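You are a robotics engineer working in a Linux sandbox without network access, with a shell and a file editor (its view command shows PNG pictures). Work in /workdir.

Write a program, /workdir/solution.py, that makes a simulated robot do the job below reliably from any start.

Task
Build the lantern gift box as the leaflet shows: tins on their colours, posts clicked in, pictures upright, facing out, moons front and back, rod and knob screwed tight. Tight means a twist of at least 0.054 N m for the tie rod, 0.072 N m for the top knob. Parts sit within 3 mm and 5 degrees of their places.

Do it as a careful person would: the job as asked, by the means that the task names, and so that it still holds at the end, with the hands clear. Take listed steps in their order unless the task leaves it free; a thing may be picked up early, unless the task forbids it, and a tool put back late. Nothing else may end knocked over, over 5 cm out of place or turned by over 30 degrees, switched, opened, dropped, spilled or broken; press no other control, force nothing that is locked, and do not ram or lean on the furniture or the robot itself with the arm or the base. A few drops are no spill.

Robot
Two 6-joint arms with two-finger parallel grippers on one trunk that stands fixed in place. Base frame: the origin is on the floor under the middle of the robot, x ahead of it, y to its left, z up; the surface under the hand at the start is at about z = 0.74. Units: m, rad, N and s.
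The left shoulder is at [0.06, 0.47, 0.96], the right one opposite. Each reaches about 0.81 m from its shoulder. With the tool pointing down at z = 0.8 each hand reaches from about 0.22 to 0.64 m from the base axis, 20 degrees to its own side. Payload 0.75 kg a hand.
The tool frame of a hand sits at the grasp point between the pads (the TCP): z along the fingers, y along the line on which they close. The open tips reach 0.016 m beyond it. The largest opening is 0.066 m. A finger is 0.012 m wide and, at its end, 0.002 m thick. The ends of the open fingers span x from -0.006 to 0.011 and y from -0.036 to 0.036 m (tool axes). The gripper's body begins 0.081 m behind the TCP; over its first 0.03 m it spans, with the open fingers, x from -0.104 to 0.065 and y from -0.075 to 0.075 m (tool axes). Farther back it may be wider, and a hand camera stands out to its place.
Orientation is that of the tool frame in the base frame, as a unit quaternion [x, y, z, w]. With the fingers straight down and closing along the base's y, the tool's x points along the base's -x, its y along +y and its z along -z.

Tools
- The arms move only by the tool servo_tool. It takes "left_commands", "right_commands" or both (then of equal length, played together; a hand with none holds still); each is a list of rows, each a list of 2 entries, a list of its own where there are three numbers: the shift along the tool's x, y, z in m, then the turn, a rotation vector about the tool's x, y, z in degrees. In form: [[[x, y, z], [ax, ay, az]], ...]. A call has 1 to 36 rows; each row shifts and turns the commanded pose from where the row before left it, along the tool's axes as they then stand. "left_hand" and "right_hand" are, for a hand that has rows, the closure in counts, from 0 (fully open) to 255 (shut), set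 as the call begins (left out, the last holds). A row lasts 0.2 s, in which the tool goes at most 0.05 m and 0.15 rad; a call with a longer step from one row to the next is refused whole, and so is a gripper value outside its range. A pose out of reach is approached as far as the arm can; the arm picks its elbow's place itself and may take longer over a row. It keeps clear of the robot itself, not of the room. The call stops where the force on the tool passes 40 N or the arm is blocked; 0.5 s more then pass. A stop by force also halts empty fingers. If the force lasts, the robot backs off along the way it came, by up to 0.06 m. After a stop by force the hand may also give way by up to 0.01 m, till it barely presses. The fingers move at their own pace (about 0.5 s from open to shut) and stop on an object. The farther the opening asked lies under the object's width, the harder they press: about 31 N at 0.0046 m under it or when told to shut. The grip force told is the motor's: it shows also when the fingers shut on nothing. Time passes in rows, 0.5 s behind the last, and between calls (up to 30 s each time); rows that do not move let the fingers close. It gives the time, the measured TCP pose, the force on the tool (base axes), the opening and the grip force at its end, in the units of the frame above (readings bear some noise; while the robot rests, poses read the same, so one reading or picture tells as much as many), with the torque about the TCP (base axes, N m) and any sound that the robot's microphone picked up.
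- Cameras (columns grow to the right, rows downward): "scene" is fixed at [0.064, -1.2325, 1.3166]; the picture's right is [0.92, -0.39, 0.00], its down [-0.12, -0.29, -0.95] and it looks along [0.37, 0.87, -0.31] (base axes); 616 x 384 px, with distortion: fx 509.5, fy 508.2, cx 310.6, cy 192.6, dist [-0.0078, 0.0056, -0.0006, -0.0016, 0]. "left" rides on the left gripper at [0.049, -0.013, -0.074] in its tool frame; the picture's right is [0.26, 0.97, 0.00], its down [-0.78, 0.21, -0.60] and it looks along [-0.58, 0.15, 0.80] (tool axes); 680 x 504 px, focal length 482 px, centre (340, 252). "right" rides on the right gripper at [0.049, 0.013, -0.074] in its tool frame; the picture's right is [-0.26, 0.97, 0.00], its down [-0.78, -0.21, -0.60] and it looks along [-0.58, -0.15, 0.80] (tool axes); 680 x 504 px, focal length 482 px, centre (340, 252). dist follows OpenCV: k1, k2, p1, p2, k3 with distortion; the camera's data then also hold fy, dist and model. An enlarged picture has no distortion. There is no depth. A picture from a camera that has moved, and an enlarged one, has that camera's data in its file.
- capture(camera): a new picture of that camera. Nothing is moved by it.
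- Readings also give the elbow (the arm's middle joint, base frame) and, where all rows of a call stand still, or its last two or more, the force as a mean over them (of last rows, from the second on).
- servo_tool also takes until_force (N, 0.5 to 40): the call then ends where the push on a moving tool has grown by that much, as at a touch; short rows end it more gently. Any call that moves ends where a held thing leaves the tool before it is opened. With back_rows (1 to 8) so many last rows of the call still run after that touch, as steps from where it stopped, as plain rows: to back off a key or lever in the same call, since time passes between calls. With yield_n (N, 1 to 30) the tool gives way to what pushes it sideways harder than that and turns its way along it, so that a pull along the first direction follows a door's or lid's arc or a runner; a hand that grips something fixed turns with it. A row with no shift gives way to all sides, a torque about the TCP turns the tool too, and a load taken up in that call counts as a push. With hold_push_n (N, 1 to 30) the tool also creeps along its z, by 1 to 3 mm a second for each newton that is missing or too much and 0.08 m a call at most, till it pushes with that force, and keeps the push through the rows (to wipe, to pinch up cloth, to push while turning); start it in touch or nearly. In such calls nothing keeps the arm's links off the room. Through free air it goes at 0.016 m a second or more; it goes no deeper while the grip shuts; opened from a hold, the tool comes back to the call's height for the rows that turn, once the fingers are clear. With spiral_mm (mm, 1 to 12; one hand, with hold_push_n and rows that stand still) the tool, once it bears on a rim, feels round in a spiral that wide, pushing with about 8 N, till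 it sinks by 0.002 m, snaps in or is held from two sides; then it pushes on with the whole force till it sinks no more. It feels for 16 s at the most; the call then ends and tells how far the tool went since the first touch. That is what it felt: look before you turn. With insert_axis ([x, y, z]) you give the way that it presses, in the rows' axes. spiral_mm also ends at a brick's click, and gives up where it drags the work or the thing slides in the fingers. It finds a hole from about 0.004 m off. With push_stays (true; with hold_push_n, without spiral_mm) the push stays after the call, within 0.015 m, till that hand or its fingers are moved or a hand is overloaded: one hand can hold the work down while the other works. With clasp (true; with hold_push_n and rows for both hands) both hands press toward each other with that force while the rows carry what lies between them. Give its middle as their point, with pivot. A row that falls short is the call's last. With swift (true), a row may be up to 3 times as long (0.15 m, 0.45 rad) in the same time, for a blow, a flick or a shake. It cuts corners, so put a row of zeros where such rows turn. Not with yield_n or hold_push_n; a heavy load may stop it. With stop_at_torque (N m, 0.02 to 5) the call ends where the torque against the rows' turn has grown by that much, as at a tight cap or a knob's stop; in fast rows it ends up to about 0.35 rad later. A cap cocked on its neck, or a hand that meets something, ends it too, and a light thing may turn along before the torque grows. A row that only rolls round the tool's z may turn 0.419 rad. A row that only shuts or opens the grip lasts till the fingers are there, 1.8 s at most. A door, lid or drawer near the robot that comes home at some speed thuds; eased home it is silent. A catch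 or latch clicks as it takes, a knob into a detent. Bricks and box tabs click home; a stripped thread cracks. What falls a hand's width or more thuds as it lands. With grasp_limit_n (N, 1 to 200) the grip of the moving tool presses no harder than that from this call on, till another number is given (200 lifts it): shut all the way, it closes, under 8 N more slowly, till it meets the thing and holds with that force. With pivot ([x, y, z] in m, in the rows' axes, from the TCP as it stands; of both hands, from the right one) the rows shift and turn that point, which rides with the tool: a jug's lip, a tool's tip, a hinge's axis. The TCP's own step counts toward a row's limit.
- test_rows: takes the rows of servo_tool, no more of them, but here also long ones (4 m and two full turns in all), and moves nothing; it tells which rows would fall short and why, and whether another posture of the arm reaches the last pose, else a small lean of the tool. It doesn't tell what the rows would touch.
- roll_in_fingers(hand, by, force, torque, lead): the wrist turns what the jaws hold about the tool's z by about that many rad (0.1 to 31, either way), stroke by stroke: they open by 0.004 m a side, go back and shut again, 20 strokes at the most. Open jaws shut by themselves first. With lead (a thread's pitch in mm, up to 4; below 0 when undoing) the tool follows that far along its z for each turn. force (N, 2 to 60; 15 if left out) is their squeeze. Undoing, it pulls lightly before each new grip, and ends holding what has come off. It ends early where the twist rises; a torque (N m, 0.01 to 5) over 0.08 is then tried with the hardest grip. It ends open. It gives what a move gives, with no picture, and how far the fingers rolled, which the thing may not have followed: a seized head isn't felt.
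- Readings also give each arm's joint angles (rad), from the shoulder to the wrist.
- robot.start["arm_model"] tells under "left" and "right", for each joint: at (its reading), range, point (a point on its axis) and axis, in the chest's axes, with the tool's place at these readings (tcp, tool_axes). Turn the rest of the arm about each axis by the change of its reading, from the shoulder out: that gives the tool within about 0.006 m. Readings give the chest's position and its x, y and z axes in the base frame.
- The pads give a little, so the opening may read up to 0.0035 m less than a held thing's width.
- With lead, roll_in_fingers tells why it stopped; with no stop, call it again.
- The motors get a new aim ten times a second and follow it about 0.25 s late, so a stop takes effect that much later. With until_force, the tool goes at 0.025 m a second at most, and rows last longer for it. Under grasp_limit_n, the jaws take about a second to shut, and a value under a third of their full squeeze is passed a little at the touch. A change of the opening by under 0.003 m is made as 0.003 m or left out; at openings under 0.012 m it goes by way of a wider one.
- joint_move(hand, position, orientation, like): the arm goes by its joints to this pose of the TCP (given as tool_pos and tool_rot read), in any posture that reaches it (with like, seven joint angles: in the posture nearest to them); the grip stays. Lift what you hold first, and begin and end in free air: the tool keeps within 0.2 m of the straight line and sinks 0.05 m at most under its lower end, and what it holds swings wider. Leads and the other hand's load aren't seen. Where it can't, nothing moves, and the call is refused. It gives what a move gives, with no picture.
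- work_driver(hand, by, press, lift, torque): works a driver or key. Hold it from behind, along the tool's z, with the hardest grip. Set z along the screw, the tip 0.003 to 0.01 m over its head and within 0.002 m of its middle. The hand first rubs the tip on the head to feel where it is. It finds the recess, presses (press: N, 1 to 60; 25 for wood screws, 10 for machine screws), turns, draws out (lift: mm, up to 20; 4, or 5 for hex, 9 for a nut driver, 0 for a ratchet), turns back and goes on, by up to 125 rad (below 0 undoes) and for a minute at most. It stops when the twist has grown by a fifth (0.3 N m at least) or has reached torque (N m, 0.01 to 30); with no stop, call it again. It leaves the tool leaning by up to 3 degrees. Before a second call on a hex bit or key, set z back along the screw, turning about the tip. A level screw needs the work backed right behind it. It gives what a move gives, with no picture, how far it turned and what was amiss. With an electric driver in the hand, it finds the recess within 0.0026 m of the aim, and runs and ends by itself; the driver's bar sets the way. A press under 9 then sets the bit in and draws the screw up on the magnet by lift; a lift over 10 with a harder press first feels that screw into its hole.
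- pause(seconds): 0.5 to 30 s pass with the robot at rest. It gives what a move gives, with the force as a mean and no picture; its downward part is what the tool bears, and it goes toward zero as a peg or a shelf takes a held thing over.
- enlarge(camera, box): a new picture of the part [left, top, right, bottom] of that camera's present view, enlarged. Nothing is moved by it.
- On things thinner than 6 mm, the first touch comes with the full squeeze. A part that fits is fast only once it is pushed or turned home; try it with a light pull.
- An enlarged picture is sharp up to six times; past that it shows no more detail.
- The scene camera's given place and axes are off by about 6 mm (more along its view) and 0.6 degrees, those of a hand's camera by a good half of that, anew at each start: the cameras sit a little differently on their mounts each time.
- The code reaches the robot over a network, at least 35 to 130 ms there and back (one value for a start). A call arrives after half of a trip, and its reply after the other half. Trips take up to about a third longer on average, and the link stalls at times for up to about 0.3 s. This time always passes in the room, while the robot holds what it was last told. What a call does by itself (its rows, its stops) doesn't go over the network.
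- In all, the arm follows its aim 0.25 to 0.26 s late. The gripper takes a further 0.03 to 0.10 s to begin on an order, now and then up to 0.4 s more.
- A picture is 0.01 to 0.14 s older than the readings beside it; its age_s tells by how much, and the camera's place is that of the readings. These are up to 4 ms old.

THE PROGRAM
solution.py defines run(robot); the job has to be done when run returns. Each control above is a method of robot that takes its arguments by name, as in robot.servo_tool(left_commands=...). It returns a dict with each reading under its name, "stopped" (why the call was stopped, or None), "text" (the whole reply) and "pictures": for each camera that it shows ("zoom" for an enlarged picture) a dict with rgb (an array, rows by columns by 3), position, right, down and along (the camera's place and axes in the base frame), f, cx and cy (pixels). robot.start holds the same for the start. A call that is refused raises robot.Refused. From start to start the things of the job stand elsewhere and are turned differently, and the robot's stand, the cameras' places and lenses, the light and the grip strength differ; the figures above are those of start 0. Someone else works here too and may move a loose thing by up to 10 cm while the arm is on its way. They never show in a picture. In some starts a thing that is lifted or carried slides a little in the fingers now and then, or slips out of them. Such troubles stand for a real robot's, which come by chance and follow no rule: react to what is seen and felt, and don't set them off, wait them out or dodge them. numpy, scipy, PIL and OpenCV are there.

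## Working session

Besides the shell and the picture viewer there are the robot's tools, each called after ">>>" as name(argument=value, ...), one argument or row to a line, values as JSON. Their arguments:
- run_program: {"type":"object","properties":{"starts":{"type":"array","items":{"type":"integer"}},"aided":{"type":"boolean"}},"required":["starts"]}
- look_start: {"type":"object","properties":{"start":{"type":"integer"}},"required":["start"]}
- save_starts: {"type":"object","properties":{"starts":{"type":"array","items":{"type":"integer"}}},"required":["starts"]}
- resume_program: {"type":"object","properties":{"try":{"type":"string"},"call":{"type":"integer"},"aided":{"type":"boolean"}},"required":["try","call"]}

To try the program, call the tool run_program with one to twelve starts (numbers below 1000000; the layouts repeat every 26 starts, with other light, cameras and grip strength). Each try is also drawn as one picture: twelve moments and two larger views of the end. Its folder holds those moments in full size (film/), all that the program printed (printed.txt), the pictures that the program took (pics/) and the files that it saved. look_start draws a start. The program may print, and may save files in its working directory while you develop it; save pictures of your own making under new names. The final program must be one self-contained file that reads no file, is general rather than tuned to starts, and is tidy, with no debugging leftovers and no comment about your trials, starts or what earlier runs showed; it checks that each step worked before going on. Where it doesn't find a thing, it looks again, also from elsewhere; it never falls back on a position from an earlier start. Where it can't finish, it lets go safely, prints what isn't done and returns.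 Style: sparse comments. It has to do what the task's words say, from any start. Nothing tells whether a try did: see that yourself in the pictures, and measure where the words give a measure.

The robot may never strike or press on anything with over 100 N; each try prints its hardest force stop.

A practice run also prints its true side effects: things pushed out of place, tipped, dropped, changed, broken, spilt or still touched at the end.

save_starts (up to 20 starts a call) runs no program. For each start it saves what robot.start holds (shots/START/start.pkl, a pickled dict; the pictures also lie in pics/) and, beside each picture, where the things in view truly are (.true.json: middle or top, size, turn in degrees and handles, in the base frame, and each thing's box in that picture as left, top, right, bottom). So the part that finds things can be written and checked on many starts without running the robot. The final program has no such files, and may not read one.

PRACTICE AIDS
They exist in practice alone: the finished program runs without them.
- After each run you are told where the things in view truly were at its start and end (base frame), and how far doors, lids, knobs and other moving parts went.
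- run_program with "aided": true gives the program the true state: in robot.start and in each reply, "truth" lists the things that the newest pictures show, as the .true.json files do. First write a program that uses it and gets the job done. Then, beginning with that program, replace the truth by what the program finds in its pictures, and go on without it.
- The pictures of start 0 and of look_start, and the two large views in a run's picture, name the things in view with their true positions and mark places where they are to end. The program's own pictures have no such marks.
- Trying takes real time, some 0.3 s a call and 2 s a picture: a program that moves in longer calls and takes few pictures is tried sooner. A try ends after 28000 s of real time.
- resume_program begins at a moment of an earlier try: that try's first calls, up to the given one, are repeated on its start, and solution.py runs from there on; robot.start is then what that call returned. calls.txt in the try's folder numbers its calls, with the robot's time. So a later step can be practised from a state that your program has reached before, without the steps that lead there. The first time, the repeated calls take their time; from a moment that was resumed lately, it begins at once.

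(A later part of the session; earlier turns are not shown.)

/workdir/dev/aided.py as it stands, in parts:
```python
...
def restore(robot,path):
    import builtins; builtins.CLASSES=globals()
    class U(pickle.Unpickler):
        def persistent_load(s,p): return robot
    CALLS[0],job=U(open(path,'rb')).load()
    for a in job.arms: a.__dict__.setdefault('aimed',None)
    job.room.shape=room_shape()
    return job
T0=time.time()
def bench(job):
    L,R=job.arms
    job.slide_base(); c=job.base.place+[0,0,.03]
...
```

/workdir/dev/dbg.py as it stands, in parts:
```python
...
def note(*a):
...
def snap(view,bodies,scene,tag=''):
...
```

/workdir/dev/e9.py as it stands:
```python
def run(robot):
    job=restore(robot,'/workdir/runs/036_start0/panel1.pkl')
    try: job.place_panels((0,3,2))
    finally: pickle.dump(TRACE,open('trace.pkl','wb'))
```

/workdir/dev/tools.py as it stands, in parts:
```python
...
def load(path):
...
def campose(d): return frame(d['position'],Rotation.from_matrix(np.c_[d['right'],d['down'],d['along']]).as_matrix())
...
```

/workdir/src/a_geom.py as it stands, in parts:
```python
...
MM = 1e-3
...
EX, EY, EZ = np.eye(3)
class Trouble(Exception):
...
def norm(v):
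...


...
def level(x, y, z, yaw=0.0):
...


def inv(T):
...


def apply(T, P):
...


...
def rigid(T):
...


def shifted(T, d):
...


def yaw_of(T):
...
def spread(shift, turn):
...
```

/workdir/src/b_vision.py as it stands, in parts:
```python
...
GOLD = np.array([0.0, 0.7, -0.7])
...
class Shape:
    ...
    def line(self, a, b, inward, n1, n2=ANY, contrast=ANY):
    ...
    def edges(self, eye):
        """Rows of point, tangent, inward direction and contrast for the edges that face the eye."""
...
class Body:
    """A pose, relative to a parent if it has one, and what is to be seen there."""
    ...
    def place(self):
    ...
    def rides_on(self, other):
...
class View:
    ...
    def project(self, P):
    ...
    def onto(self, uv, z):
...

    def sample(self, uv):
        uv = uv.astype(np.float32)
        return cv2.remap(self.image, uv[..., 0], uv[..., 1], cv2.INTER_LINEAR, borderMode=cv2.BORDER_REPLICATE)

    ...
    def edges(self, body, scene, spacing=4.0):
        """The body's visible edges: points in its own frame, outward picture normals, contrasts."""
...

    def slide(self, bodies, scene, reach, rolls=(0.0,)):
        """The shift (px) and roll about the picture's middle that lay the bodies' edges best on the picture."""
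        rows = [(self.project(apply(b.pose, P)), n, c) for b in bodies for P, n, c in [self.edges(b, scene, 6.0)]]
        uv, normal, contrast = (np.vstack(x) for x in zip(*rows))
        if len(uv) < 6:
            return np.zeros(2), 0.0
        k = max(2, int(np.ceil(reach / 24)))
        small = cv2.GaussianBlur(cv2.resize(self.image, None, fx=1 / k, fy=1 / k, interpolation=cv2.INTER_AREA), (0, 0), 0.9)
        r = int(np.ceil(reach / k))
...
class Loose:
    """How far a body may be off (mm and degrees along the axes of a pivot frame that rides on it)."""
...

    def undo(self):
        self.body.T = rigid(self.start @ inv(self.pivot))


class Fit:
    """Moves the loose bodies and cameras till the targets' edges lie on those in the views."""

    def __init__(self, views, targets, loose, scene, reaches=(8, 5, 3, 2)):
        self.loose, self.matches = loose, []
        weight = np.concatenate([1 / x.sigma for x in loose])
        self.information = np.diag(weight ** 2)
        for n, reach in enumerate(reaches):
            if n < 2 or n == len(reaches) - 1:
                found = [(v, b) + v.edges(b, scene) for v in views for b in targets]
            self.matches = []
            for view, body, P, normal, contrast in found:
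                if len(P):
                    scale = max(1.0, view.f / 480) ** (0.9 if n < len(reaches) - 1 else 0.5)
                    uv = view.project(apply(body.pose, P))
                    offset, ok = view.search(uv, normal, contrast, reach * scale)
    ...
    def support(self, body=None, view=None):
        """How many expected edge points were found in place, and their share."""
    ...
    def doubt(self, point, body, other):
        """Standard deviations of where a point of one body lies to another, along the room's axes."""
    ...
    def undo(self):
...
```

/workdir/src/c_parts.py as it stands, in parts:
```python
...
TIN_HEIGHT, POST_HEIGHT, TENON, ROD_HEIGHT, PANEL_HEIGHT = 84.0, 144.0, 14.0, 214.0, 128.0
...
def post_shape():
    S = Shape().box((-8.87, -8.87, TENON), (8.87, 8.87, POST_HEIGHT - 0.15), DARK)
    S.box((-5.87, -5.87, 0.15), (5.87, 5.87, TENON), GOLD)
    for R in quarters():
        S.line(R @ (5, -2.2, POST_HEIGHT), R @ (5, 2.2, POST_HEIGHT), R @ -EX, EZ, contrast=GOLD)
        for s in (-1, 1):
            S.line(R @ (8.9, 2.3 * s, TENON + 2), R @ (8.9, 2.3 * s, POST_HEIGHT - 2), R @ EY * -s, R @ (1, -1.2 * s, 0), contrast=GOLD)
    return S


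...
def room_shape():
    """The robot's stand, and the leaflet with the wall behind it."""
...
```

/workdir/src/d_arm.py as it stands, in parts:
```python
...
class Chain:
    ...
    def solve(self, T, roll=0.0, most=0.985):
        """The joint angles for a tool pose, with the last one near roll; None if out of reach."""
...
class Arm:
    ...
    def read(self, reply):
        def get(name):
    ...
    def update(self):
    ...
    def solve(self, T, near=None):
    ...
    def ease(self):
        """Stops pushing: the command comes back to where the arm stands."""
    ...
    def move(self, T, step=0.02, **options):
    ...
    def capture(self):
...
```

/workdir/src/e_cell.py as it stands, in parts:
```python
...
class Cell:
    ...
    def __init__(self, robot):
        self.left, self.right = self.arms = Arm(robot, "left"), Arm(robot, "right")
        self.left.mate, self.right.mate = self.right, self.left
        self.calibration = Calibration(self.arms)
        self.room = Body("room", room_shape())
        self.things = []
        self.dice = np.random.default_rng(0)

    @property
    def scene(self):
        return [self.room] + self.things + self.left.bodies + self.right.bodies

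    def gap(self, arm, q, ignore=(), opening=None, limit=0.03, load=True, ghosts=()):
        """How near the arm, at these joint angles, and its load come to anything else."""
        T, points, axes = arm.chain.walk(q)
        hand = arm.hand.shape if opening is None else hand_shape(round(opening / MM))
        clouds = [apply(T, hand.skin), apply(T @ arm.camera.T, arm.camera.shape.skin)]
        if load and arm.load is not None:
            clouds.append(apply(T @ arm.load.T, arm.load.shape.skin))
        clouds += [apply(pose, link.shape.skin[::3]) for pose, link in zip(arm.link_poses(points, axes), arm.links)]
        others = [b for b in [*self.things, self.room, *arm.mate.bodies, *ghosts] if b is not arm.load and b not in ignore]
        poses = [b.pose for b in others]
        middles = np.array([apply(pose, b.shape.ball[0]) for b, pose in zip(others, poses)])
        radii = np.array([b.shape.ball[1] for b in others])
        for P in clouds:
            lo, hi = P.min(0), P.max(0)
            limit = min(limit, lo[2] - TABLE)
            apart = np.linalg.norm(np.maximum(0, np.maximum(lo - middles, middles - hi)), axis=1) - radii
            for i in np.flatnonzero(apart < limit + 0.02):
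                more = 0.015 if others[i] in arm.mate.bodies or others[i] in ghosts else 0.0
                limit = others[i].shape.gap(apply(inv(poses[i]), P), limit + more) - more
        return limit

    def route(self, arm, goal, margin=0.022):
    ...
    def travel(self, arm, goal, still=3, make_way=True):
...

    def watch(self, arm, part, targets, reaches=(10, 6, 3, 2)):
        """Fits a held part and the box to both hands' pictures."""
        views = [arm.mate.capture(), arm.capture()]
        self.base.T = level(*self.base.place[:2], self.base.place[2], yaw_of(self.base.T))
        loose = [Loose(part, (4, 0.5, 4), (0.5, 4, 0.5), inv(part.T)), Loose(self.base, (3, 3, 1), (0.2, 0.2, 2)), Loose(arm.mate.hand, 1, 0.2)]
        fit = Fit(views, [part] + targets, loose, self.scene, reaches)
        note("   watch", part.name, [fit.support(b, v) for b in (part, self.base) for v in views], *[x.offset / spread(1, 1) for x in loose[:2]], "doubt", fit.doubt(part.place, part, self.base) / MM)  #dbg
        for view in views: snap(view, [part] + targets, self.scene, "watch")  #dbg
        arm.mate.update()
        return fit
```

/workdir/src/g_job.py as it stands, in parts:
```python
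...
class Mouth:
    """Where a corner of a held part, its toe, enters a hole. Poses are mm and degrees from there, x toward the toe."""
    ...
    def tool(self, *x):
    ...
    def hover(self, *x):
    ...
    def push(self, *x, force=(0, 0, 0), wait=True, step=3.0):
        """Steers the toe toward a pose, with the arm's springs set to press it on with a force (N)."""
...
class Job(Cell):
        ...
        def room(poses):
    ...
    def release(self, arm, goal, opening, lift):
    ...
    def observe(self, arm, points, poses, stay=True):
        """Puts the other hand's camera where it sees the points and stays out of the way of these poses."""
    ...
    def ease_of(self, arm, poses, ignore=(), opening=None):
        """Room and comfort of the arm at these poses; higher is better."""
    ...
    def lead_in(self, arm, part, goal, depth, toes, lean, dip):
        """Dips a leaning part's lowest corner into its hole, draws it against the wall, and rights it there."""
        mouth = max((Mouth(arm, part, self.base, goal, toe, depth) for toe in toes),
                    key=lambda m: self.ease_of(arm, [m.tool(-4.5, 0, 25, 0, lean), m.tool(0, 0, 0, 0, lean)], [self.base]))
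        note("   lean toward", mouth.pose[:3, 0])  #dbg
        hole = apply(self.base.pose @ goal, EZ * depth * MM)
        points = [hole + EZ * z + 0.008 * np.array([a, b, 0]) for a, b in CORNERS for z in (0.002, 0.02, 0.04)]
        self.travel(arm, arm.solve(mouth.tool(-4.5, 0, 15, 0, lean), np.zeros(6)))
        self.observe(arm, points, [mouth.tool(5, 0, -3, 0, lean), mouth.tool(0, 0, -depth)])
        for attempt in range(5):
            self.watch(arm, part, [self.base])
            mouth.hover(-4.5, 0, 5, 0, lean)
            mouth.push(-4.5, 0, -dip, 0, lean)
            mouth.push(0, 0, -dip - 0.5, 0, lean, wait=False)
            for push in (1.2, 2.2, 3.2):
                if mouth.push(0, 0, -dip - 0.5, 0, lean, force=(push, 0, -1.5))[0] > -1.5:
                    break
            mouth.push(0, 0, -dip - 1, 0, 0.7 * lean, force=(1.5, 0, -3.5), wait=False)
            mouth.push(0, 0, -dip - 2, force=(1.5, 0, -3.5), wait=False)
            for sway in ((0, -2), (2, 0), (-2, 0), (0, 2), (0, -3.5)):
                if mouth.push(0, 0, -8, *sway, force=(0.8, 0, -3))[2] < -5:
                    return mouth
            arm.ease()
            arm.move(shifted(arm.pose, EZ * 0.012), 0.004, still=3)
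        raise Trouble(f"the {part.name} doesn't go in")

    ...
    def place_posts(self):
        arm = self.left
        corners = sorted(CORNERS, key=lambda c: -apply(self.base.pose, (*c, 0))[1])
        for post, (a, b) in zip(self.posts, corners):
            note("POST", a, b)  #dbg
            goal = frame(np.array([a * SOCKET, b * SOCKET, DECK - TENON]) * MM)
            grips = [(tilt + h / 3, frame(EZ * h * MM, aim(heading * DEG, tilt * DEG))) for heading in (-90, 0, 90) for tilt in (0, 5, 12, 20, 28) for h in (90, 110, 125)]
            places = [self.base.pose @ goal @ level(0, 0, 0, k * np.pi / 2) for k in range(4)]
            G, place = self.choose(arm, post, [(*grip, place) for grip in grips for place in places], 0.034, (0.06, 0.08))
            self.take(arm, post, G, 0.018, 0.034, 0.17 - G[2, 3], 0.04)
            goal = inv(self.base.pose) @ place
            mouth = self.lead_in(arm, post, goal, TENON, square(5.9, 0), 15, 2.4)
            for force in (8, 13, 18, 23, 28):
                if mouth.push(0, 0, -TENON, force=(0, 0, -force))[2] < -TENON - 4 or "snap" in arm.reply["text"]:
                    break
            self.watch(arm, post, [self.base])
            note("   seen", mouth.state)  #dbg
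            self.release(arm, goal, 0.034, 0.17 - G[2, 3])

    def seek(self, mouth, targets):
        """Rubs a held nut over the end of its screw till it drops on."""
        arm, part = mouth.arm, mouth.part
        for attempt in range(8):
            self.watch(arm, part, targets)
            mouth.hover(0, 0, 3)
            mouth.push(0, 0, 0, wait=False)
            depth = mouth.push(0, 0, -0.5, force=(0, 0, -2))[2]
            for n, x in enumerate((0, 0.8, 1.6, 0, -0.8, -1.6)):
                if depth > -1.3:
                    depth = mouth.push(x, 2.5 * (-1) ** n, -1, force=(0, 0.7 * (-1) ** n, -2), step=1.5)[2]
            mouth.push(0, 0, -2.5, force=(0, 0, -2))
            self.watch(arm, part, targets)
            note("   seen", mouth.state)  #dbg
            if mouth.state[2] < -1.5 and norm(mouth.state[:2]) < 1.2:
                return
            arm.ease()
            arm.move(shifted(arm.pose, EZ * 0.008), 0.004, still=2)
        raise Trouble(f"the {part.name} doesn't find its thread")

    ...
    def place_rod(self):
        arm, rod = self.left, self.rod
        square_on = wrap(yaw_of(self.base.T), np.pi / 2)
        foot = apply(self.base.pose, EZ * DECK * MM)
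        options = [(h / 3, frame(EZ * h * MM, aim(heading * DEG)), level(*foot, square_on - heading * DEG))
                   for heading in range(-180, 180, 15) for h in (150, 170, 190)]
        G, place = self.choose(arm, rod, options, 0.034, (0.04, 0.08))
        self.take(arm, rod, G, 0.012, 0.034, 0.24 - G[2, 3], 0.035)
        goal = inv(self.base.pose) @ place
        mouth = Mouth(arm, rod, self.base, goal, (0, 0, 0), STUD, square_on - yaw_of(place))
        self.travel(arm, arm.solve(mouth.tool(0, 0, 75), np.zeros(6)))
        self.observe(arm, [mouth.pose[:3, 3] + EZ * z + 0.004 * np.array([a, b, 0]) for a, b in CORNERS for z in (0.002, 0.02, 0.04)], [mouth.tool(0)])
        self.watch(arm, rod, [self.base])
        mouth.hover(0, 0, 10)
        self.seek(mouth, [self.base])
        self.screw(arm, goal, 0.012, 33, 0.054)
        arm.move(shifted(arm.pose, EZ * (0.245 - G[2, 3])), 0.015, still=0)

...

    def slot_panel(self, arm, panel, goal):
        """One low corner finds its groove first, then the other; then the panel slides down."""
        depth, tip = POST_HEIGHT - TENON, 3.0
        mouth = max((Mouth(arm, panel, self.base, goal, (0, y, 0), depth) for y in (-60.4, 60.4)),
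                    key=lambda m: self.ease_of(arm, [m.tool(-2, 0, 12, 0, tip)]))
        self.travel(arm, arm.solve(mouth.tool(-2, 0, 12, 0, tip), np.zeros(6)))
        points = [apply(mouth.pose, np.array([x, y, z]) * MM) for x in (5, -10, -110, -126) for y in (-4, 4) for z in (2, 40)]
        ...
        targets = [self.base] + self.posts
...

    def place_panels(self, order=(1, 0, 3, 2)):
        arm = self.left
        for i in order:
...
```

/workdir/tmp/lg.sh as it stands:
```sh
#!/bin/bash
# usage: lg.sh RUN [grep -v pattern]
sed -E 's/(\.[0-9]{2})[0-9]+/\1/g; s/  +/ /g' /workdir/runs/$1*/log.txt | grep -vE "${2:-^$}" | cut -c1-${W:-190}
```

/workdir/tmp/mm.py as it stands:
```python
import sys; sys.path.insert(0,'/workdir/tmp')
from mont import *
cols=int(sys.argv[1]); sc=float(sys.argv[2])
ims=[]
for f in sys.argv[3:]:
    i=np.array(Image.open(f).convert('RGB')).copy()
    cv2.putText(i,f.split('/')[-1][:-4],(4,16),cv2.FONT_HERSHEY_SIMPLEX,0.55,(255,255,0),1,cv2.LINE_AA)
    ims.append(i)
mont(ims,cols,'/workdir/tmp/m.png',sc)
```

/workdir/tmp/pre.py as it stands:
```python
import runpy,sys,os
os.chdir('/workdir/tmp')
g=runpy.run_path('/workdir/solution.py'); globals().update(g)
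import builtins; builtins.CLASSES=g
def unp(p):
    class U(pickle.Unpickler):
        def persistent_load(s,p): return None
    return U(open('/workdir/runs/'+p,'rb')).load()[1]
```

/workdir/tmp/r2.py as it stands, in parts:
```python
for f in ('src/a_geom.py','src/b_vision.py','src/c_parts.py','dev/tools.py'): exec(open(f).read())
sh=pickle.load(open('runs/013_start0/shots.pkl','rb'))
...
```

View /workdir/tmp/m.png

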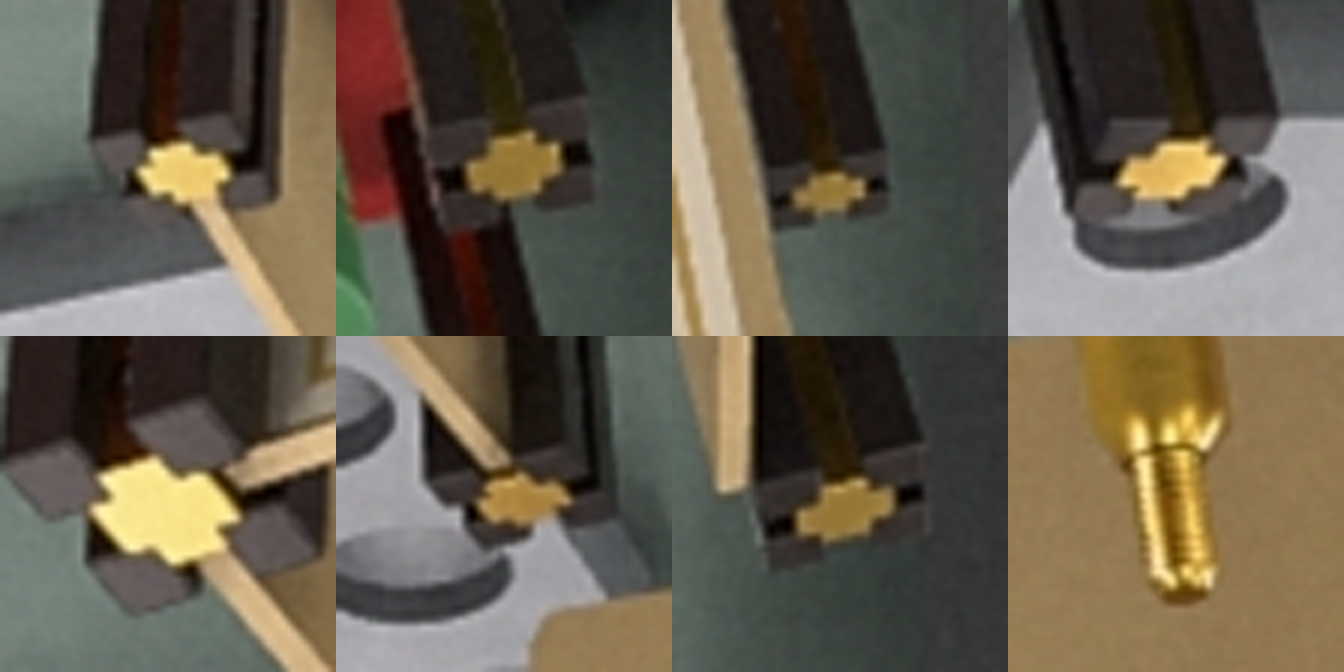

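```bash
cd /workdir && python - <<'E'
import re
def sub(f,a,b,n=1):
    s=open(f).read(); assert s.count(a)>=1,(f,a); open(f,'w').write(s.replace(a,b,n))
sub('src/c_parts.py','''        S.line(R @ (5, -2.2, POST_HEIGHT), R @ (5, 2.2, POST_HEIGHT), R @ -EX, EZ, contrast=GOLD)
        for s in (-1, 1):
''','''        S.line(R @ (5, -3, POST_HEIGHT), R @ (5, 3, POST_HEIGHT), R @ -EX, EZ, contrast=GOLD)
        for s in (-1, 1):
            S.line(R @ (3, 3 * s, POST_HEIGHT), R @ (5, 3 * s, POST_HEIGHT), R @ EY * -s, EZ, contrast=GOLD)
''')
sub('src/b_vision.py','''    def sample(self, uv):
        uv = uv.astype(np.float32)
        return cv2.remap(self.image, uv''','''    def sample(self, uv, image=None):
        uv = uv.astype(np.float32)
        return cv2.remap(self.image if image is None else image, uv''')
sub('src/b_vision.py','''    def slide(self, bodies''','''    def rate(self, bodies, scene, moves, blur):
        """How well the bodies' edges lie on the picture's after each of these moves in the room."""
        rows = [(apply(b.pose, P), n, c) for b in bodies for P, n, c in [self.edges(b, scene, 4.0)]]
        P, normal, contrast = (np.vstack(x)[::1 + sum(len(r[0]) for r in rows) // 400] for x in zip(*rows))
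        if not len(P):
            return np.zeros(len(moves))
        uv = self.project(P @ moves[:, :3, :3].transpose(0, 2, 1) + moves[:, None, :3, 3])
        soft = cv2.GaussianBlur(self.image, (0, 0), blur)
        change = self.sample(uv - 1.3 * blur * normal, soft) - self.sample(uv + 1.3 * blur * normal, soft)
        g = np.where(contrast.any(1), np.maximum((change * contrast).sum(2), 0), 0.5 * np.linalg.norm(change, axis=2))
        return (g / (g + 20)).sum(1)

    def slide(self, bodies''')
sub('src/b_vision.py','''    def undo(self):
        self.body.T = rigid(self.start @ inv(self.pivot))
''','''    def undo(self):
        self.body.T = rigid(self.start @ inv(self.pivot))

    def hunt(self, views, targets, scene, shift, turn, steps=6):
        """Starts from the pose, of a grid around the present one, that suits the pictures best."""
        reach = spread(shift, turn)
        grid = np.array(list(itertools.product(*(np.linspace(-1, 1, 2 * steps + 1) if r else [0.0] for r in reach))))
        moves = np.tile(np.eye(4), (len(grid), 1, 1))
        moves[:, :3, 3], moves[:, :3, :3] = (grid * reach)[:, :3], Rotation.from_rotvec((grid * reach)[:, 3:]).as_matrix()
        pivot = self.body.pose @ self.pivot
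        score = 1e-9
        for view in views:
            blur = np.clip(0.45 * reach[:3].max() / steps * view.f / norm(view.camera.place - pivot[:3, 3]), 1.2, 8)
            score = score + view.rate(targets, scene, pivot @ moves @ inv(pivot), blur)
        best = (score * (1 - 0.08 * np.linalg.norm(grid, axis=1))).argmax()
        self.start = self.body.T @ self.pivot @ moves[best]
        self.undo()
        return (grid[best] * reach / spread(1, 1))[reach > 0]  #dbg
''')
s=open('src/e_cell.py').read()
i=s.index('    def watch(self')
s=s[:i]+'''    @property
    def built(self):
        return [body for body in self.things if body.rides_on(self.base)]

    def watch(self, arm, part):
        """Fits a held part and the box to both hands' pictures."""
        views = [arm.mate.capture(), arm.capture()]
        self.base.T = level(*self.base.place[:2], self.base.place[2], yaw_of(self.base.T))
        loose = [Loose(part, (4, 0.5, 4), (0.5, 4, 0.5), inv(part.T)), Loose(self.base, (3, 3, 1), (0.2, 0.2, 2)), Loose(arm.mate.hand, 1, 0.2)]
        box = [body for body in self.built if body.name != "tin"]
        a = loose[0].hunt(views[:1], [part], self.scene, (12, 0, 12), (0, 8, 0))
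        b = loose[1].hunt(views[:1], box, self.scene, (12, 12, 0), (0, 0, 7))
        fit = Fit(views, [part] + [body for body in box if body.name != "panel"], loose, self.scene, (8, 5, 3, 2))
        note("   watch", part.name, [fit.support(b, v) for b in (part, self.base) for v in views], fit.support(None, views[0]), a, b, *[x.offset / spread(1, 1) for x in loose[:2]], "doubt", fit.doubt(part.place, part, self.base) / MM)  #dbg
        for view in views: snap(view, [part] + box, self.scene, "watch")  #dbg
        arm.mate.update()
        return fit
'''
open('src/e_cell.py','w').write(s)
s=open('src/g_job.py').read()
s=s.replace('self.watch(arm, part, [self.base])','self.watch(arm, part)').replace('self.watch(arm, post, [self.base])','self.watch(arm, post)').replace('self.watch(arm, rod, [self.base])','self.watch(arm, rod)')
s=s.replace('def seek(self, mouth, targets)','def seek(self, mouth)').replace('self.watch(arm, part, targets)','self.watch(arm, part)').replace('self.seek(mouth, [self.base])','self.seek(mouth)')
i=s.index('    def slot_panel('); j=s.index('    def place_panels(')
s=s[:i]+'''    def find_grooves(self, mouth, tip):
        """One low corner of the panel finds its groove first, then the other."""
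        mouth.hover(-2, 0, 4, 0, tip)
        mouth.push(-2, 0, 0, 0, tip, wait=False)
        if not any(mouth.push(-2, y, -2, 0, tip, force=(0, 0.25 * y, -2), step=1.5)[2] < -2.5 for y in (0, 2.5, -2.5)):
            return False
        if not any(mouth.push(0.5, y, -7, 0, tip, force=(1.2, 0.2 * y, -1.5), step=1.5)[0] > -2 for y in (0, 2.5, -2.5)):
            return False
        for yaw in (0, 1.5, -1.5, 2.5, -2.5):
            state = mouth.push(0.5, 0, -9, 0, 0.5, yaw, force=(1.0, 0, -2), step=1.0)
            if state[2] + 2.1 * state[4] < -3:
                break
        self.watch(mouth.arm, mouth.part)
        x, y, z, _, tip, yaw = mouth.state
        note("   seen", mouth.state)  #dbg
        return max(z, z + 2.1 * tip) < -2 and max(abs(x), abs(y), abs(y - 2.1 * yaw)) < 2.5

    def slot_panel(self, arm, panel, goal):
        depth, tip = POST_HEIGHT - TENON, 3.0
        mouth = max((Mouth(arm, panel, self.base, goal, (0, y, 0), depth) for y in (-60.4, 60.4)),
                    key=lambda m: self.ease_of(arm, [m.tool(-2, 0, 12, 0, tip)]))
        self.travel(arm, arm.solve(mouth.tool(-2, 0, 12, 0, tip), np.zeros(6)))
        points = [apply(mouth.pose, np.array([x, y, z]) * MM) for x in (5, -10, -110, -126) for y in (-4, 4) for z in (2, 40)]
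        self.observe(arm, points, [mouth.tool(0, 0, 10), mouth.tool(0, 0, -depth)], False)
        for attempt in range(6):
            self.watch(arm, panel)
            if self.find_grooves(mouth, tip):
                break
            arm.ease()
            arm.move(shifted(arm.pose, EZ * (8 - min(mouth.state[2], 0)) * MM), 0.004, still=2)
        else:
            raise Trouble("a panel doesn't find its grooves")
        mouth.push(0, 0, -20, force=(0, 0, -1.5), step=5)
        for z in (-45, -70, -95, -115, 3 - depth):
            arm.move(mouth.tool(0, 0, z), 0.006)
            note("      slide", mouth.state, arm.force)  #dbg
        self.watch(arm, panel)
        note("   seen", mouth.state)  #dbg
        self.release(arm, goal, 0.02, 0.04)

'''+s[j:]
open('src/g_job.py','w').write(s)
sub('dev/aided.py',"    job.room.shape=room_shape()\n","""    job.room.shape=room_shape()
    for b in job.things:
        f={'post':post_shape,'rod':rod_shape,'base':base_shape,'knob':knob_shape}.get(b.name)
        if f: b.shape=f()
""")
E
python build.py dev/aided.py dev/e9.py
```

```text
(no output)
```

>>> resume_program(
  try="036_start0",
  call=516,
  aided=true,
)

```text
start 0: the program ran to its end; ended at 1258 s after 145 calls; force stops 0; side effects: none; picture: runs/038_start0/film.png
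truly, at the start (base frame, m): lantern base middle [0.548, -0.011, 0.76], turned -102.0 degrees; tea tin middle [0.447, 0.213, 0.799], turned -90.0 degrees; tea tin middle [0.447, 0.349, 0.799], turned -90.0 degrees; tea tin middle [0.447, 0.145, 0.799], turned -90.0 degrees; tea tin middle [0.447, 0.281, 0.799], turned -90.0 degrees; moon panel middle [0.602, 0.316, 0.815], turned -90.0 degrees; blossom panel middle [0.602, 0.18, 0.815], turned -90.0 degrees; moon panel middle [0.665, 0.316, 0.815], turned -90.0 degrees; blossom panel middle [0.665, 0.18, 0.815], turned -90.0 degrees; large roof middle [0.635, -0.305, 0.775], turned -91.0 degrees; small roof middle [0.428, -0.205, 0.766], turned 127.0 degrees; corner post middle [0.522, 0.3, 0.825], turned -90.0 degrees; corner post middle [0.522, 0.248, 0.825], turned -90.0 degrees; corner post middle [0.522, 0.196, 0.825], turned -90.0 degrees; corner post middle [0.522, 0.144, 0.825], turned -90.0 degrees; tie rod middle [0.522, 0.352, 0.852], turned -90.0 degrees
truly, at the end (base frame, m): lantern base middle [0.286, -0.005, 0.76], turned -91.0 degrees; tea tin middle [0.258, 0.024, 0.8], turned -134.0 degrees; tea tin middle [0.257, -0.034, 0.8], turned -93.0 degrees; tea tin middle [0.314, -0.034, 0.8], turned -134.0 degrees; tea tin middle [0.316, 0.023, 0.8], turned -137.0 degrees; moon panel middle [0.353, -0.006, 0.836], turned 89.0 degrees; blossom panel middle [0.286, -0.071, 0.836], turned -1.0 degrees; moon panel middle [0.22, -0.005, 0.836], turned -91.0 degrees; blossom panel middle [0.288, 0.061, 0.836], turned 179.0 degrees; large roof middle [0.635, -0.305, 0.775], turned -91.0 degrees; small roof middle [0.428, -0.205, 0.766], turned 127.0 degrees; corner post middle [0.219, -0.07, 0.83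], turned 90.0 degrees; corner post middle [0.351, -0.072, 0.83], turned 88.0 degrees; corner post middle [0.221, 0.062, 0.83], turned -91.0 degrees; corner post middle [0.353, 0.06, 0.83], turned -91.0 degrees; tie rod middle [0.286, -0.005, 0.879], turned -76.0 degrees
```

```bash
cd /workdir && W=230 tmp/lg.sh 038 'settle|inspect|viewpoint|^ \[|spot|lifted|grip|choose|take' | head -60
```

```text
[516] PANEL 0 [ 0.29 -0.07 0.77]
[544] watch panel [(177, 0.91), (43, 0.59), (200, 0.94), (0, 0.0)] (821, 0.82) [-2. 0. 0.] [0. 0. 0.] [ 0.1 0.09 0.31 -0.03 0.18 -0.03] [ 0.73 0.05 0.16 -0.01 -0.02 0.05] doubt [0.21 0.43 0.28]
[549] push [-2. 0. -2. 0. 3. 0.] [ 0. 0. -2.] -> [-5.47 -1.96 -2.42 -0.2 3.79 0.09] [ 0.6 -2.4 1.7]
[550] push [-2. 2.5 -2. 0. 3. 0. ] [ 0. 0.62 -2. ] -> [-5.34 3.55 -4.64 0.43 3.88 0.05] [ 2.8 -16. 2.2]
[551] push [ 0.5 0. -7. 0. 3. 0. ] [ 1.2 0. -1.5] -> [ 1.58 -0.54 -1.67 -0.3 3.03 0.22] [-3.8 11.9 -1.5]
[552] push [ 0.5 0. -9. 0. 0.5 0. ] [ 1. 0. -2.] -> [ 0.93 -0.98 -9.13 0.11 0.67 0.32] [ 2.4 -16. 1.4]
[554] watch panel [(154, 0.93), (42, 0.58), (203, 0.96), (0, 0.0)] (668, 0.79) [0. 0. 0.] [0. 0. 0.] [ 0.01 0.13 0.22 -0.04 0.19 0.07] [ 0.08 0.37 -0.02 0.02 -0.02 -0.08] doubt [0.21 0.35 0.25]
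[554] seen [ 0.48 -0.56 -9.5 0.19 0.89 0.38]
[555] push [ 0. 0. -20. 0. 0. 0.] [ 0. 0. -1.5] -> [ -0.47 -0.13 -22.49 0.32 0.68 0.39] [ 2.7 -15.7 1.9]
[556] slide [ 0.43 -0.88 -40.84 -0.25 -0.33 0.32] [ 2.2 -11.3 1.8]
[557] slide [ 0.41 -1.58 -65.04 -0.1 -0.54 -0.21] [-2.2 -0.2 4.3]
[558] slide [ 0.76 -0.42 -92.78 0.15 -0.09 0.1 ] [-3.3 2.3 5.3]
[559] slide [ 0.8 -0.87 -117.83 -0.13 -0.04 -0. ] [-2.3 1.3 5. ]
[560] slide [ 1.36 -0.29 -129.06 0.31 -0.49 -0.22] [-0.9 -3.2 7.2]
[562] watch panel [(65, 1.0), (19, 1.0), (134, 0.85), (0, 0.0)] (494, 0.82) [ 2. 0. -1.33] [0. 0. 0.] [ 0.47 -0.08 -1.42 0.13 1.27 -0. ] [-0.17 0.04 -0.46 -0.01 -0.02 0.02] doubt [1. 0.4 0.41]
[562] seen [ -1.35 -0.85 -129.33 0.21 -0.57 -0.34]
[565] SAVED panel0 real 54
[565] PANEL 3 [ 0.22 -0. 0.77]
[595] watch panel [(211, 0.89), (62, 0.87), (44, 0.63), (0, 0.0)] (558, 0.72) [-2. 4. 0.] [0. 0. 0.] [-1.53 0. -1.95 0.01 0.14 -0.04] [-0.19 0.06 0.53 0.06 -0. 0.11] doubt [0.26 0.15 0.21]
[600] push [-2. 0. -2. 0. 3. 0.] [ 0. 0. -2.] -> [-0.83 -0.37 -6.8 0.09 2.32 -0.24] [-1.1 1.4 1.5]
[601] push [ 0.5 0. -7. 0. 3. 0. ] [ 1.2 0. -1.5] -> [ 0.76 -0.33 -9.02 0.09 2.71 -0.24] [ 3. -8.1 -0.3]
[602] push [ 0.5 0. -9. 0. 0.5 0. ] [ 1. 0. -2.] -> [ 2.88 -0.02 -11.86 0.17 -0.41 -0.08] [-1.5 3.2 0.2]
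[604] watch panel [(170, 0.82), (53, 0.74), (48, 0.71), (0, 0.0)] (502, 0.73) [0. 2. 0.] [ 0. -2. 0.] [ 0.04 0.2 -1.59 -0.22 -0.8 0.04] [-0.19 1.89 -0.44 0.06 0.01 0.11] doubt [0.22 0.17 0.16]
[604] seen [ 0.97 -0.8 -12.37 -0.04 0.4 -0.09]
[605] push [ 0. 0. -20. 0. 0. 0.] [ 0. 0. -1.5] -> [ 0.49 -0.98 -22.24 0.32 -0.47 -0.01] [ 0.5 -0.7 2. ]
[606] slide [ 0.57 -0.04 -49.11 0.3 -0.56 0.17] [-0.2 -0.1 3.4]
[607] slide [ 0.08 -0.17 -74.88 0.26 -0.55 -0.06] [-0.3 -0.9 3.7]
[608] slide [ 0.3 0.32 -102.35 0.49 -0.37 -0.13] [0.5 0. 2.7]
[609] slide [ 0.99 0.57 -121.84 0.58 -0.8 0.1 ] [ 0.1 -1.9 3.7]
[610] slide [ -0.8 -0.04 -129.87 0.29 -0.11 0.25] [ 0. 5.8 14.3]
[612] watch panel [(29, 0.96), (1, 0.06), (13, 1.0), (12, 0.75)] (348, 0.82) [2. 4. 0.] [0. 0. 0.] [-0.79 0.07 -1.17 0.02 0.1 0.01] [ 0.19 0.14 0.12 0.03 0.03 -0.08] doubt [1.15 4.18 0.47]
[612] seen [ -1.08 0.16 -133.01 0.27 -0.19 0.31]
[615] SAVED panel3 real 102
[615] PANEL 2 [0.29 0.06 0.77]
[641] watch panel [(180, 0.94), (65, 1.0), (3, 1.0), (36, 0.52)] (552, 0.78) [-6. -2. 0.] [0. 0. 0.] [-0.57 0.13 -0.52 0.1 0.06 -0.03] [ 0.76 -0.77 -0.06 0.1 -0.03 0.07] doubt [0.16 0.17 0.21]
[646] push [-2. 0. -2. 0. 3. 0.] [ 0. 0. -2.] -> [-5.37 0.63 -4.39 0.2 3.65 0.19] [ 1.6 -0.5 2.4]
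[647] push [ 0.5 0. -7. 0. 3. 0. ] [ 1.2 0. -1.5] -> [ 0.66 1.03 -6.97 0.12 3.11 0.23] [-1.7 0.1 2.4]
[648] push [ 0.5 0. -9. 0. 0.5 0. ] [ 1. 0. -2.] -> [ 0.84 0.72 -9.87 0.13 0.65 0.13] [ 3.4 -7.9 1.9]
[650] watch panel [(159, 0.92), (68, 1.0), (4, 1.0), (39, 0.65)] (527, 0.77) [0. 0. 0.] [0. 0. 0.] [-0.03 0.02 0.17 0.01 0.09 0.01] [-0.12 0.18 -0.15 0.13 -0.03 0.01] doubt [0.18 0.17 0.24]
[650] seen [ 0.99 0.6 -9.8 0.14 0.58 0.12]
[651] push [ 0. 0. -20. 0. 0. 0.] [ 0. 0. -1.5] -> [ -0.62 0.7 -20.74 0.05 0.54 0.41] [ 1.3 -0.4 2.3]
[652] slide [ 0.93 0.18 -46.03 0.25 -0.14 0.18] [ 1.4 -0.7 2.5]
[653] slide [ 0.87 0.11 -72.49 0.26 -0.17 0.02] [-0.5 -0.4 2.9]
[654] slide [ 0.69 0.24 -96.78 0.66 -0.07 -0.35] [-0.7 0. 3.1]
[655] slide [ 0.69 1.1 -119.87 0.55 -0. 0.37] [-1.9 1. 3.7]
[656] slide [ 0.76 0.49 -130.21 0.57 -0.07 -0.19] [-2.9 -1. 12.1]
[658] watch panel [(29, 0.80), (64, 0.98), (0, 0.0), (34, 0.59)] (347, 0.75) [2. 2. 1.33] [0. 0. 0.] [ 0.25 0.07 -0.74 0.31 -1.01 -0.13] [-0.47 -0.51 -0.44 0.05 -0.05 -0.06] doubt [0.35 0.13 0.42]
[658] seen [ 4.39 0.76 -129.46 0.81 -0.48 0.12]
[661] SAVED panel2 real 150
```

```bash
cd /workdir && ls shots/1 shots/1/pics; python - <<'E'
import json,glob
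for s in range(26):
    seen={}
    for f in glob.glob(f'shots/{s}/pics/*.true.json'):
        d=json.load(open(f)); d=d if isinstance(d,list) else d.get('things',d)
        for t in d: seen[t['name']]=t
    k=seen.get('top knob'); r=seen.get('large roof'); q=seen.get('small roof')
    f=lambda t:(t['centre'],round(t['yaw'])) if t else None
    print(s,f(k),k['size'] if k else '',f(r),f(q))
print(seen.keys()); print(k or '')
E
```

```text
shots/1:
pics
start.pkl

shots/1/pics:
000_left.json
000_left.png
000_left.true.json
000_right.json
000_right.png
000_right.true.json
000_scene.json
000_scene.png
000_scene.true.json
0 None  ([0.635, -0.305, 0.775], -91) ([0.428, -0.205, 0.766], 127)
1 None  ([0.624, -0.258, 0.775], -91) ([0.454, -0.204, 0.766], -7)
2 None  ([0.64, -0.245, 0.775], -90) ([0.448, -0.253, 0.766], 6)
3 None  ([0.63, -0.24, 0.775], -89) ([0.459, -0.202, 0.766], -89)
4 None  ([0.632, -0.247, 0.775], -91) ([0.444, -0.188, 0.766], -79)
5 None  ([0.629, -0.247, 0.775], -89) ([0.446, -0.189, 0.766], 146)
6 None  ([0.64, -0.345, 0.775], -90) ([0.438, -0.314, 0.766], 117)
7 None  ([0.624, -0.365, 0.775], -84) ([0.451, -0.34, 0.766], -84)
8 None  ([0.62, -0.26, 0.775], -100) ([0.46, -0.19, 0.766], -100)
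9 None  ([0.637, -0.246, 0.775], -91) ([0.422, -0.196, 0.766], -167)
10 None  ([0.64, -0.245, 0.775], -90) ([0.428, -0.168, 0.766], 96)
11 None  ([0.625, -0.343, 0.775], -89) ([0.44, -0.27, 0.766], 84)
12 None  ([0.593, -0.395, 0.775], 89) ([0.426, -0.298, 0.766], 99)
13 None  ([0.625, -0.344, 0.775], -90) ([0.426, -0.327, 0.766], 176)
14 None  ([0.623, -0.366, 0.775], -95) ([0.457, -0.31, 0.766], -95)
15 None  ([0.623, -0.322, 0.775], -95) ([0.435, -0.245, 0.766], -24)
16 None  ([0.626, -0.321, 0.775], -93) ([0.459, -0.269, 0.766], -93)
17 None  ([0.64, -0.245, 0.775], -90) ([0.424, -0.194, 0.766], 87)
18 None  ([0.64, -0.245, 0.775], -90) ([0.437, -0.19, 0.766], -120)
19 None  ([0.64, -0.245, 0.775], -90) ([0.47, -0.203, 0.766], -90)
20 None  ([0.64, -0.295, 0.775], -90) ([0.47, -0.253, 0.766], -90)
21 None  ([0.64, -0.245, 0.775], -90) ([0.428, -0.222, 0.766], -124)
22 None  ([0.622, -0.364, 0.775], -12) ([0.431, -0.3, 0.766], -97)
23 None  ([0.64, -0.345, 0.775], -90) ([0.47, -0.303, 0.766], -90)
24 None  ([0.627, -0.274, 0.775], -95) ([0.438, -0.198, 0.766], -141)
25 None  ([0.64, -0.345, 0.775], -90) ([0.43, -0.325, 0.766], 100)
dict_keys(['lantern base', 'tea tin', 'moon panel', 'blossom panel', 'large roof', 'small roof', 'corner post', 'tie rod'])
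```

```bash
cd /workdir && python tmp/mm.py 3 0.66 $(for s in 1 2 4 5 7 8; do ls shots/$s/pics/*right.png; done) && cat dev/tools.py | head -64
```

```text
import json,pickle,glob,sys
from PIL import Image
sys.path.insert(0,'/workdir/tmp')
from mont import mont
from scipy.optimize import least_squares
np.set_printoptions(precision=3, suppress=True, linewidth=200)
def load(path):
    d=json.load(open(path+'.json')); d['rgb']=np.array(Image.open(path+'.png').convert('RGB'))
    for k in ('position','right','down','along'): d[k]=np.array(d[k])
    return d
def campose(d): return frame(d['position'],Rotation.from_matrix(np.c_[d['right'],d['down'],d['along']]).as_matrix())
def draw(view,bodies,scene=None):
    im=view.rgb.copy()
    for b in bodies:
        if b.shape is None: continue
        P,n,c=view.edges(b,scene or bodies)
        if not len(P): continue
        uv=view.project(apply(b.pose,P)); sc=max(1,view.f/480)**.5; o,ok=view.search(uv,n,c,2*sc); ok&=np.abs(o)<.9*sc
        for u,k in zip(uv,ok): cv2.circle(im,(int(u[0]*16),int(u[1]*16)),13,(0,255,255) if k else (255,0,255),-1,cv2.LINE_AA,4)
    return im
def pnp(view,P,uv):
    T0=view.camera.T.copy()
    def r(x):
        view.camera.T=T0@twist(x); return np.r_[(view.project(np.array(P,float))-uv).ravel(),x*30]
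    r(least_squares(r,np.zeros(6)).x)
def truth(s):
    T={}
    for f in glob.glob(f'/workdir/shots/{s}/pics/*.true.json'):
        for t in json.load(open(f))['things']: T[(t['name'],tuple(t['centre']))]=t
    return list(T.values())
def tune(build,par,keys,views,loose,rounds=3,reaches=(4,3,2)):
    """fit shape parameters: build(par) sets shapes/poses and returns (targets, scene)"""
    par=dict(par)
    for it in range(rounds):
        tg,sc=build(par); F=Fit(views,tg,loose(),sc,reaches)
        rows=[];rhs=[]
        base=[]
        for v,b,P,n,goal,cnt,s in F.matches:
            if not len(P): base.append(None); continue
            eye=apply(inv(b.pose),v.camera.place); E=b.shape.edges(eye)
            W=apply(b.pose,P); miss=((goal-v.project(W))*n).sum(1)
            base.append((W,miss,F.slope(v,b,W,n),[]))
        from scipy.spatial import cKDTree
        for k in keys:
            q=dict(par); q[k]+=0.02; tg2,_=build(q)
            for (v,b,P,n,goal,cnt,s),B in zip(F.matches,base):
                if B is None: continue
                E=b.shape.edges(apply(inv(b.pose),v.camera.place)); W2=apply(b.pose,E[:,:3]); d,i=cKDTree(W2).query(B[0])
                B[3].append(np.where(d<2e-4,((v.project(W2[i])-v.project(B[0]))*n).sum(1)/0.02,0))
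        build(par)
        wgt=np.r_[np.concatenate([1/x.sigma for x in F.loose]),np.full(len(keys),.3)]
        H=np.diag(wgt**2); g=np.zeros(len(wgt))
        for m,B in zip(F.matches,base):
            if B is None: continue
            J=np.c_[B[2],np.array(B[3]).T]; w=1/(1+(B[1]/(m[-1]*(1.5 if it<rounds-2 else .6)))**2)**2/m[-1]**2
            H+=J.T@(J*w[:,None]); g+=J.T@(w*B[1])
        st=np.linalg.solve(H,g); sd=np.sqrt(np.diag(np.linalg.inv(H)))
        for x,step in zip(F.loose,st[:-len(keys)].reshape(-1,6)): x.body.T=x.body.T@x.pivot@twist(step)@inv(x.pivot)
        for k,d in zip(keys,st[-len(keys):]): par[k]+=d
    print(' '.join(f'{k}={par[k]:.2f}({s:.2f})' for k,s in zip(keys,sd[-len(keys):])), F.support())
    build(par); return par
```

View /workdir/tmp/m.png

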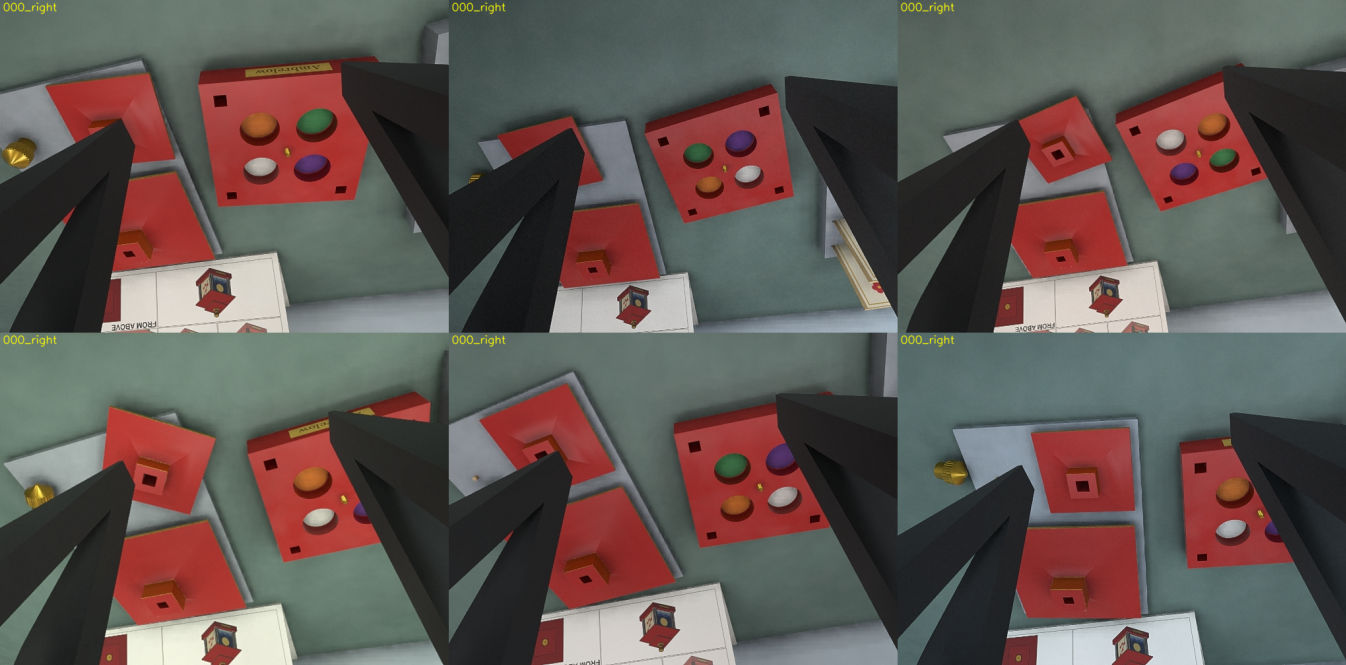

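```bash
cd /workdir && python tmp/mm.py 4 0.5 $(for s in 1 2 4 5 7 8 11 13 16 19 22 25; do ls shots/$s/pics/*left.png; done)
```

```text
(no output)
```

View /workdir/tmp/m.png

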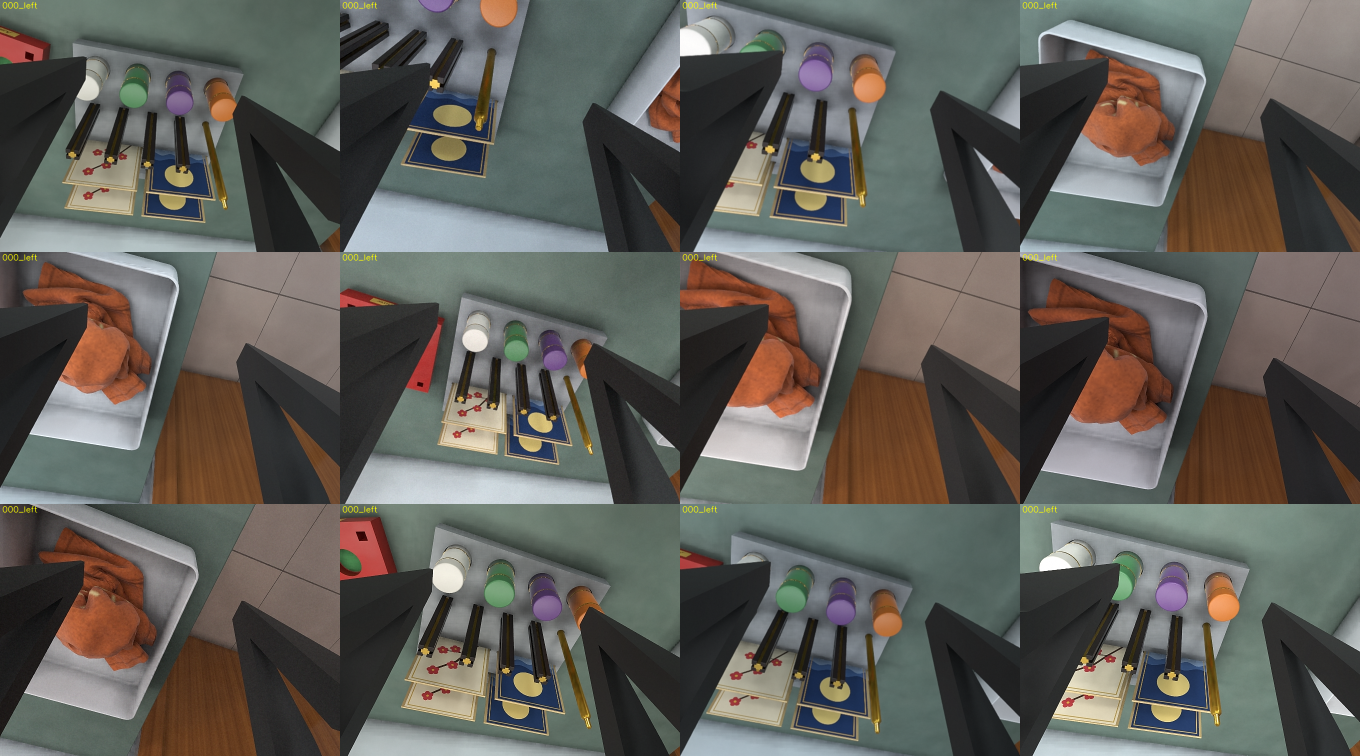

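```bash
cd /workdir && cat > tmp/col.py <<'E'
exec(open('/workdir/tmp/pre.py').read()); exec(open('/workdir/dev/tools.py').read())
from collections import defaultdict
D=defaultdict(list)
for s in range(26):
    for side in ('left','right'):
        p=load(f'/workdir/shots/{s}/pics/000_{side}'); T=json.load(open(f'/workdir/shots/{s}/pics/000_{side}.true.json'))['things']
        hsv=cv2.cvtColor(cv2.GaussianBlur(p['rgb'],(0,0),1.5),cv2.COLOR_RGB2HSV_FULL).astype(float)*[360/256,1/255,1]
        h,sa,v=hsv.transpose(2,0,1)
        D['table '+side].append(np.median(hsv[5:40,250:430].reshape(-1,3),0))
        for name,m in (('red',((h<14)|(h>345))&(sa>.4)),('orange',(h>=14)&(h<33)&(sa>.4)),('gold',(h>=33)&(h<62)&(sa>.45)),('green',(h>90)&(h<165)&(sa>.33)&(v>60)),('purple',(h>250)&(h<310)&(sa>.25)&(v>50)),('blue',(h>200)&(h<240)&(sa>.5)&(v>40))):
            m=cv2.erode(m.astype(np.uint8),np.ones((5,5)))>0
            if m.sum()>60: D[name+' '+side].append(np.median(np.c_[(h[m]+30)%360-30,sa[m],v[m]],0))
for k in sorted(D):
    a=np.array(D[k]); print(k,len(a),a.min(0).round(2),np.median(a,0).round(2),a.max(0).round(2))
p=load('/workdir/shots/5/pics/000_left'); v=View(p,Body('c',None,campose(p)))
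for z in (.74,.85,.9): print(z,v.onto(np.array([[42,70],[130,42],[392,150],[305,412]]),z).round(2).tolist())
E
python tmp/col.py
```

```text
blue left 16 [217.97   0.6   68.  ] [219.38   0.64  81.  ] [220.78   0.7   95.  ]
gold left 16 [39.38  0.65 63.  ] [42.19  0.75 88.  ] [ 45.     0.77 134.  ]
gold right 18 [39.38  0.59 89.  ] [ 42.19   0.7  118.5 ] [ 47.81   0.77 181.  ]
green left 15 [125.16   0.39  90.  ] [132.19   0.4  106.  ] [140.62   0.43 137.  ]
green right 22 [119.53   0.4   91.  ] [128.67   0.44 105.  ] [136.41   0.47 134.  ]
orange left 26 [22.5   0.59 88.  ] [ 25.31   0.67 125.  ] [ 26.72   0.7  227.  ]
orange right 26 [ 15.47   0.72 115.  ] [ 22.5    0.75 140.5 ] [ 23.91   0.9  206.  ]
purple left 16 [260.16   0.31 118.  ] [271.41   0.35 139.5 ] [282.66   0.37 177.  ]
purple right 25 [268.59   0.47  88.  ] [277.03   0.51 103.  ] [288.28   0.53 126.  ]
red left 14 [ -2.81   0.57 104.  ] [  1.41   0.62 174.5 ] [  2.81   0.69 201.  ]
red right 26 [ -1.41   0.65 141.  ] [  1.41   0.69 165.  ] [  2.81   0.72 218.  ]
table left 26 [29.53  0.02 88.  ] [160.31   0.14 124.  ] [180.    0.2 155. ]
table right 26 [98.44  0.08 94.  ] [149.77   0.13 119.5 ] [185.62   0.19 147.  ]
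0.74 [[0.4, 0.54, 0.74], [0.36, 0.61, 0.74], [0.39, 0.83, 0.74], [0.77, 0.84, 0.74]]
0.85 [[0.35, 0.6, 0.85], [0.32, 0.65, 0.85], [0.34, 0.81, 0.85], [0.62, 0.82, 0.85]]
0.9 [[0.33, 0.62, 0.9], [0.31, 0.66, 0.9], [0.32, 0.8, 0.9], [0.55, 0.8, 0.9]]
```

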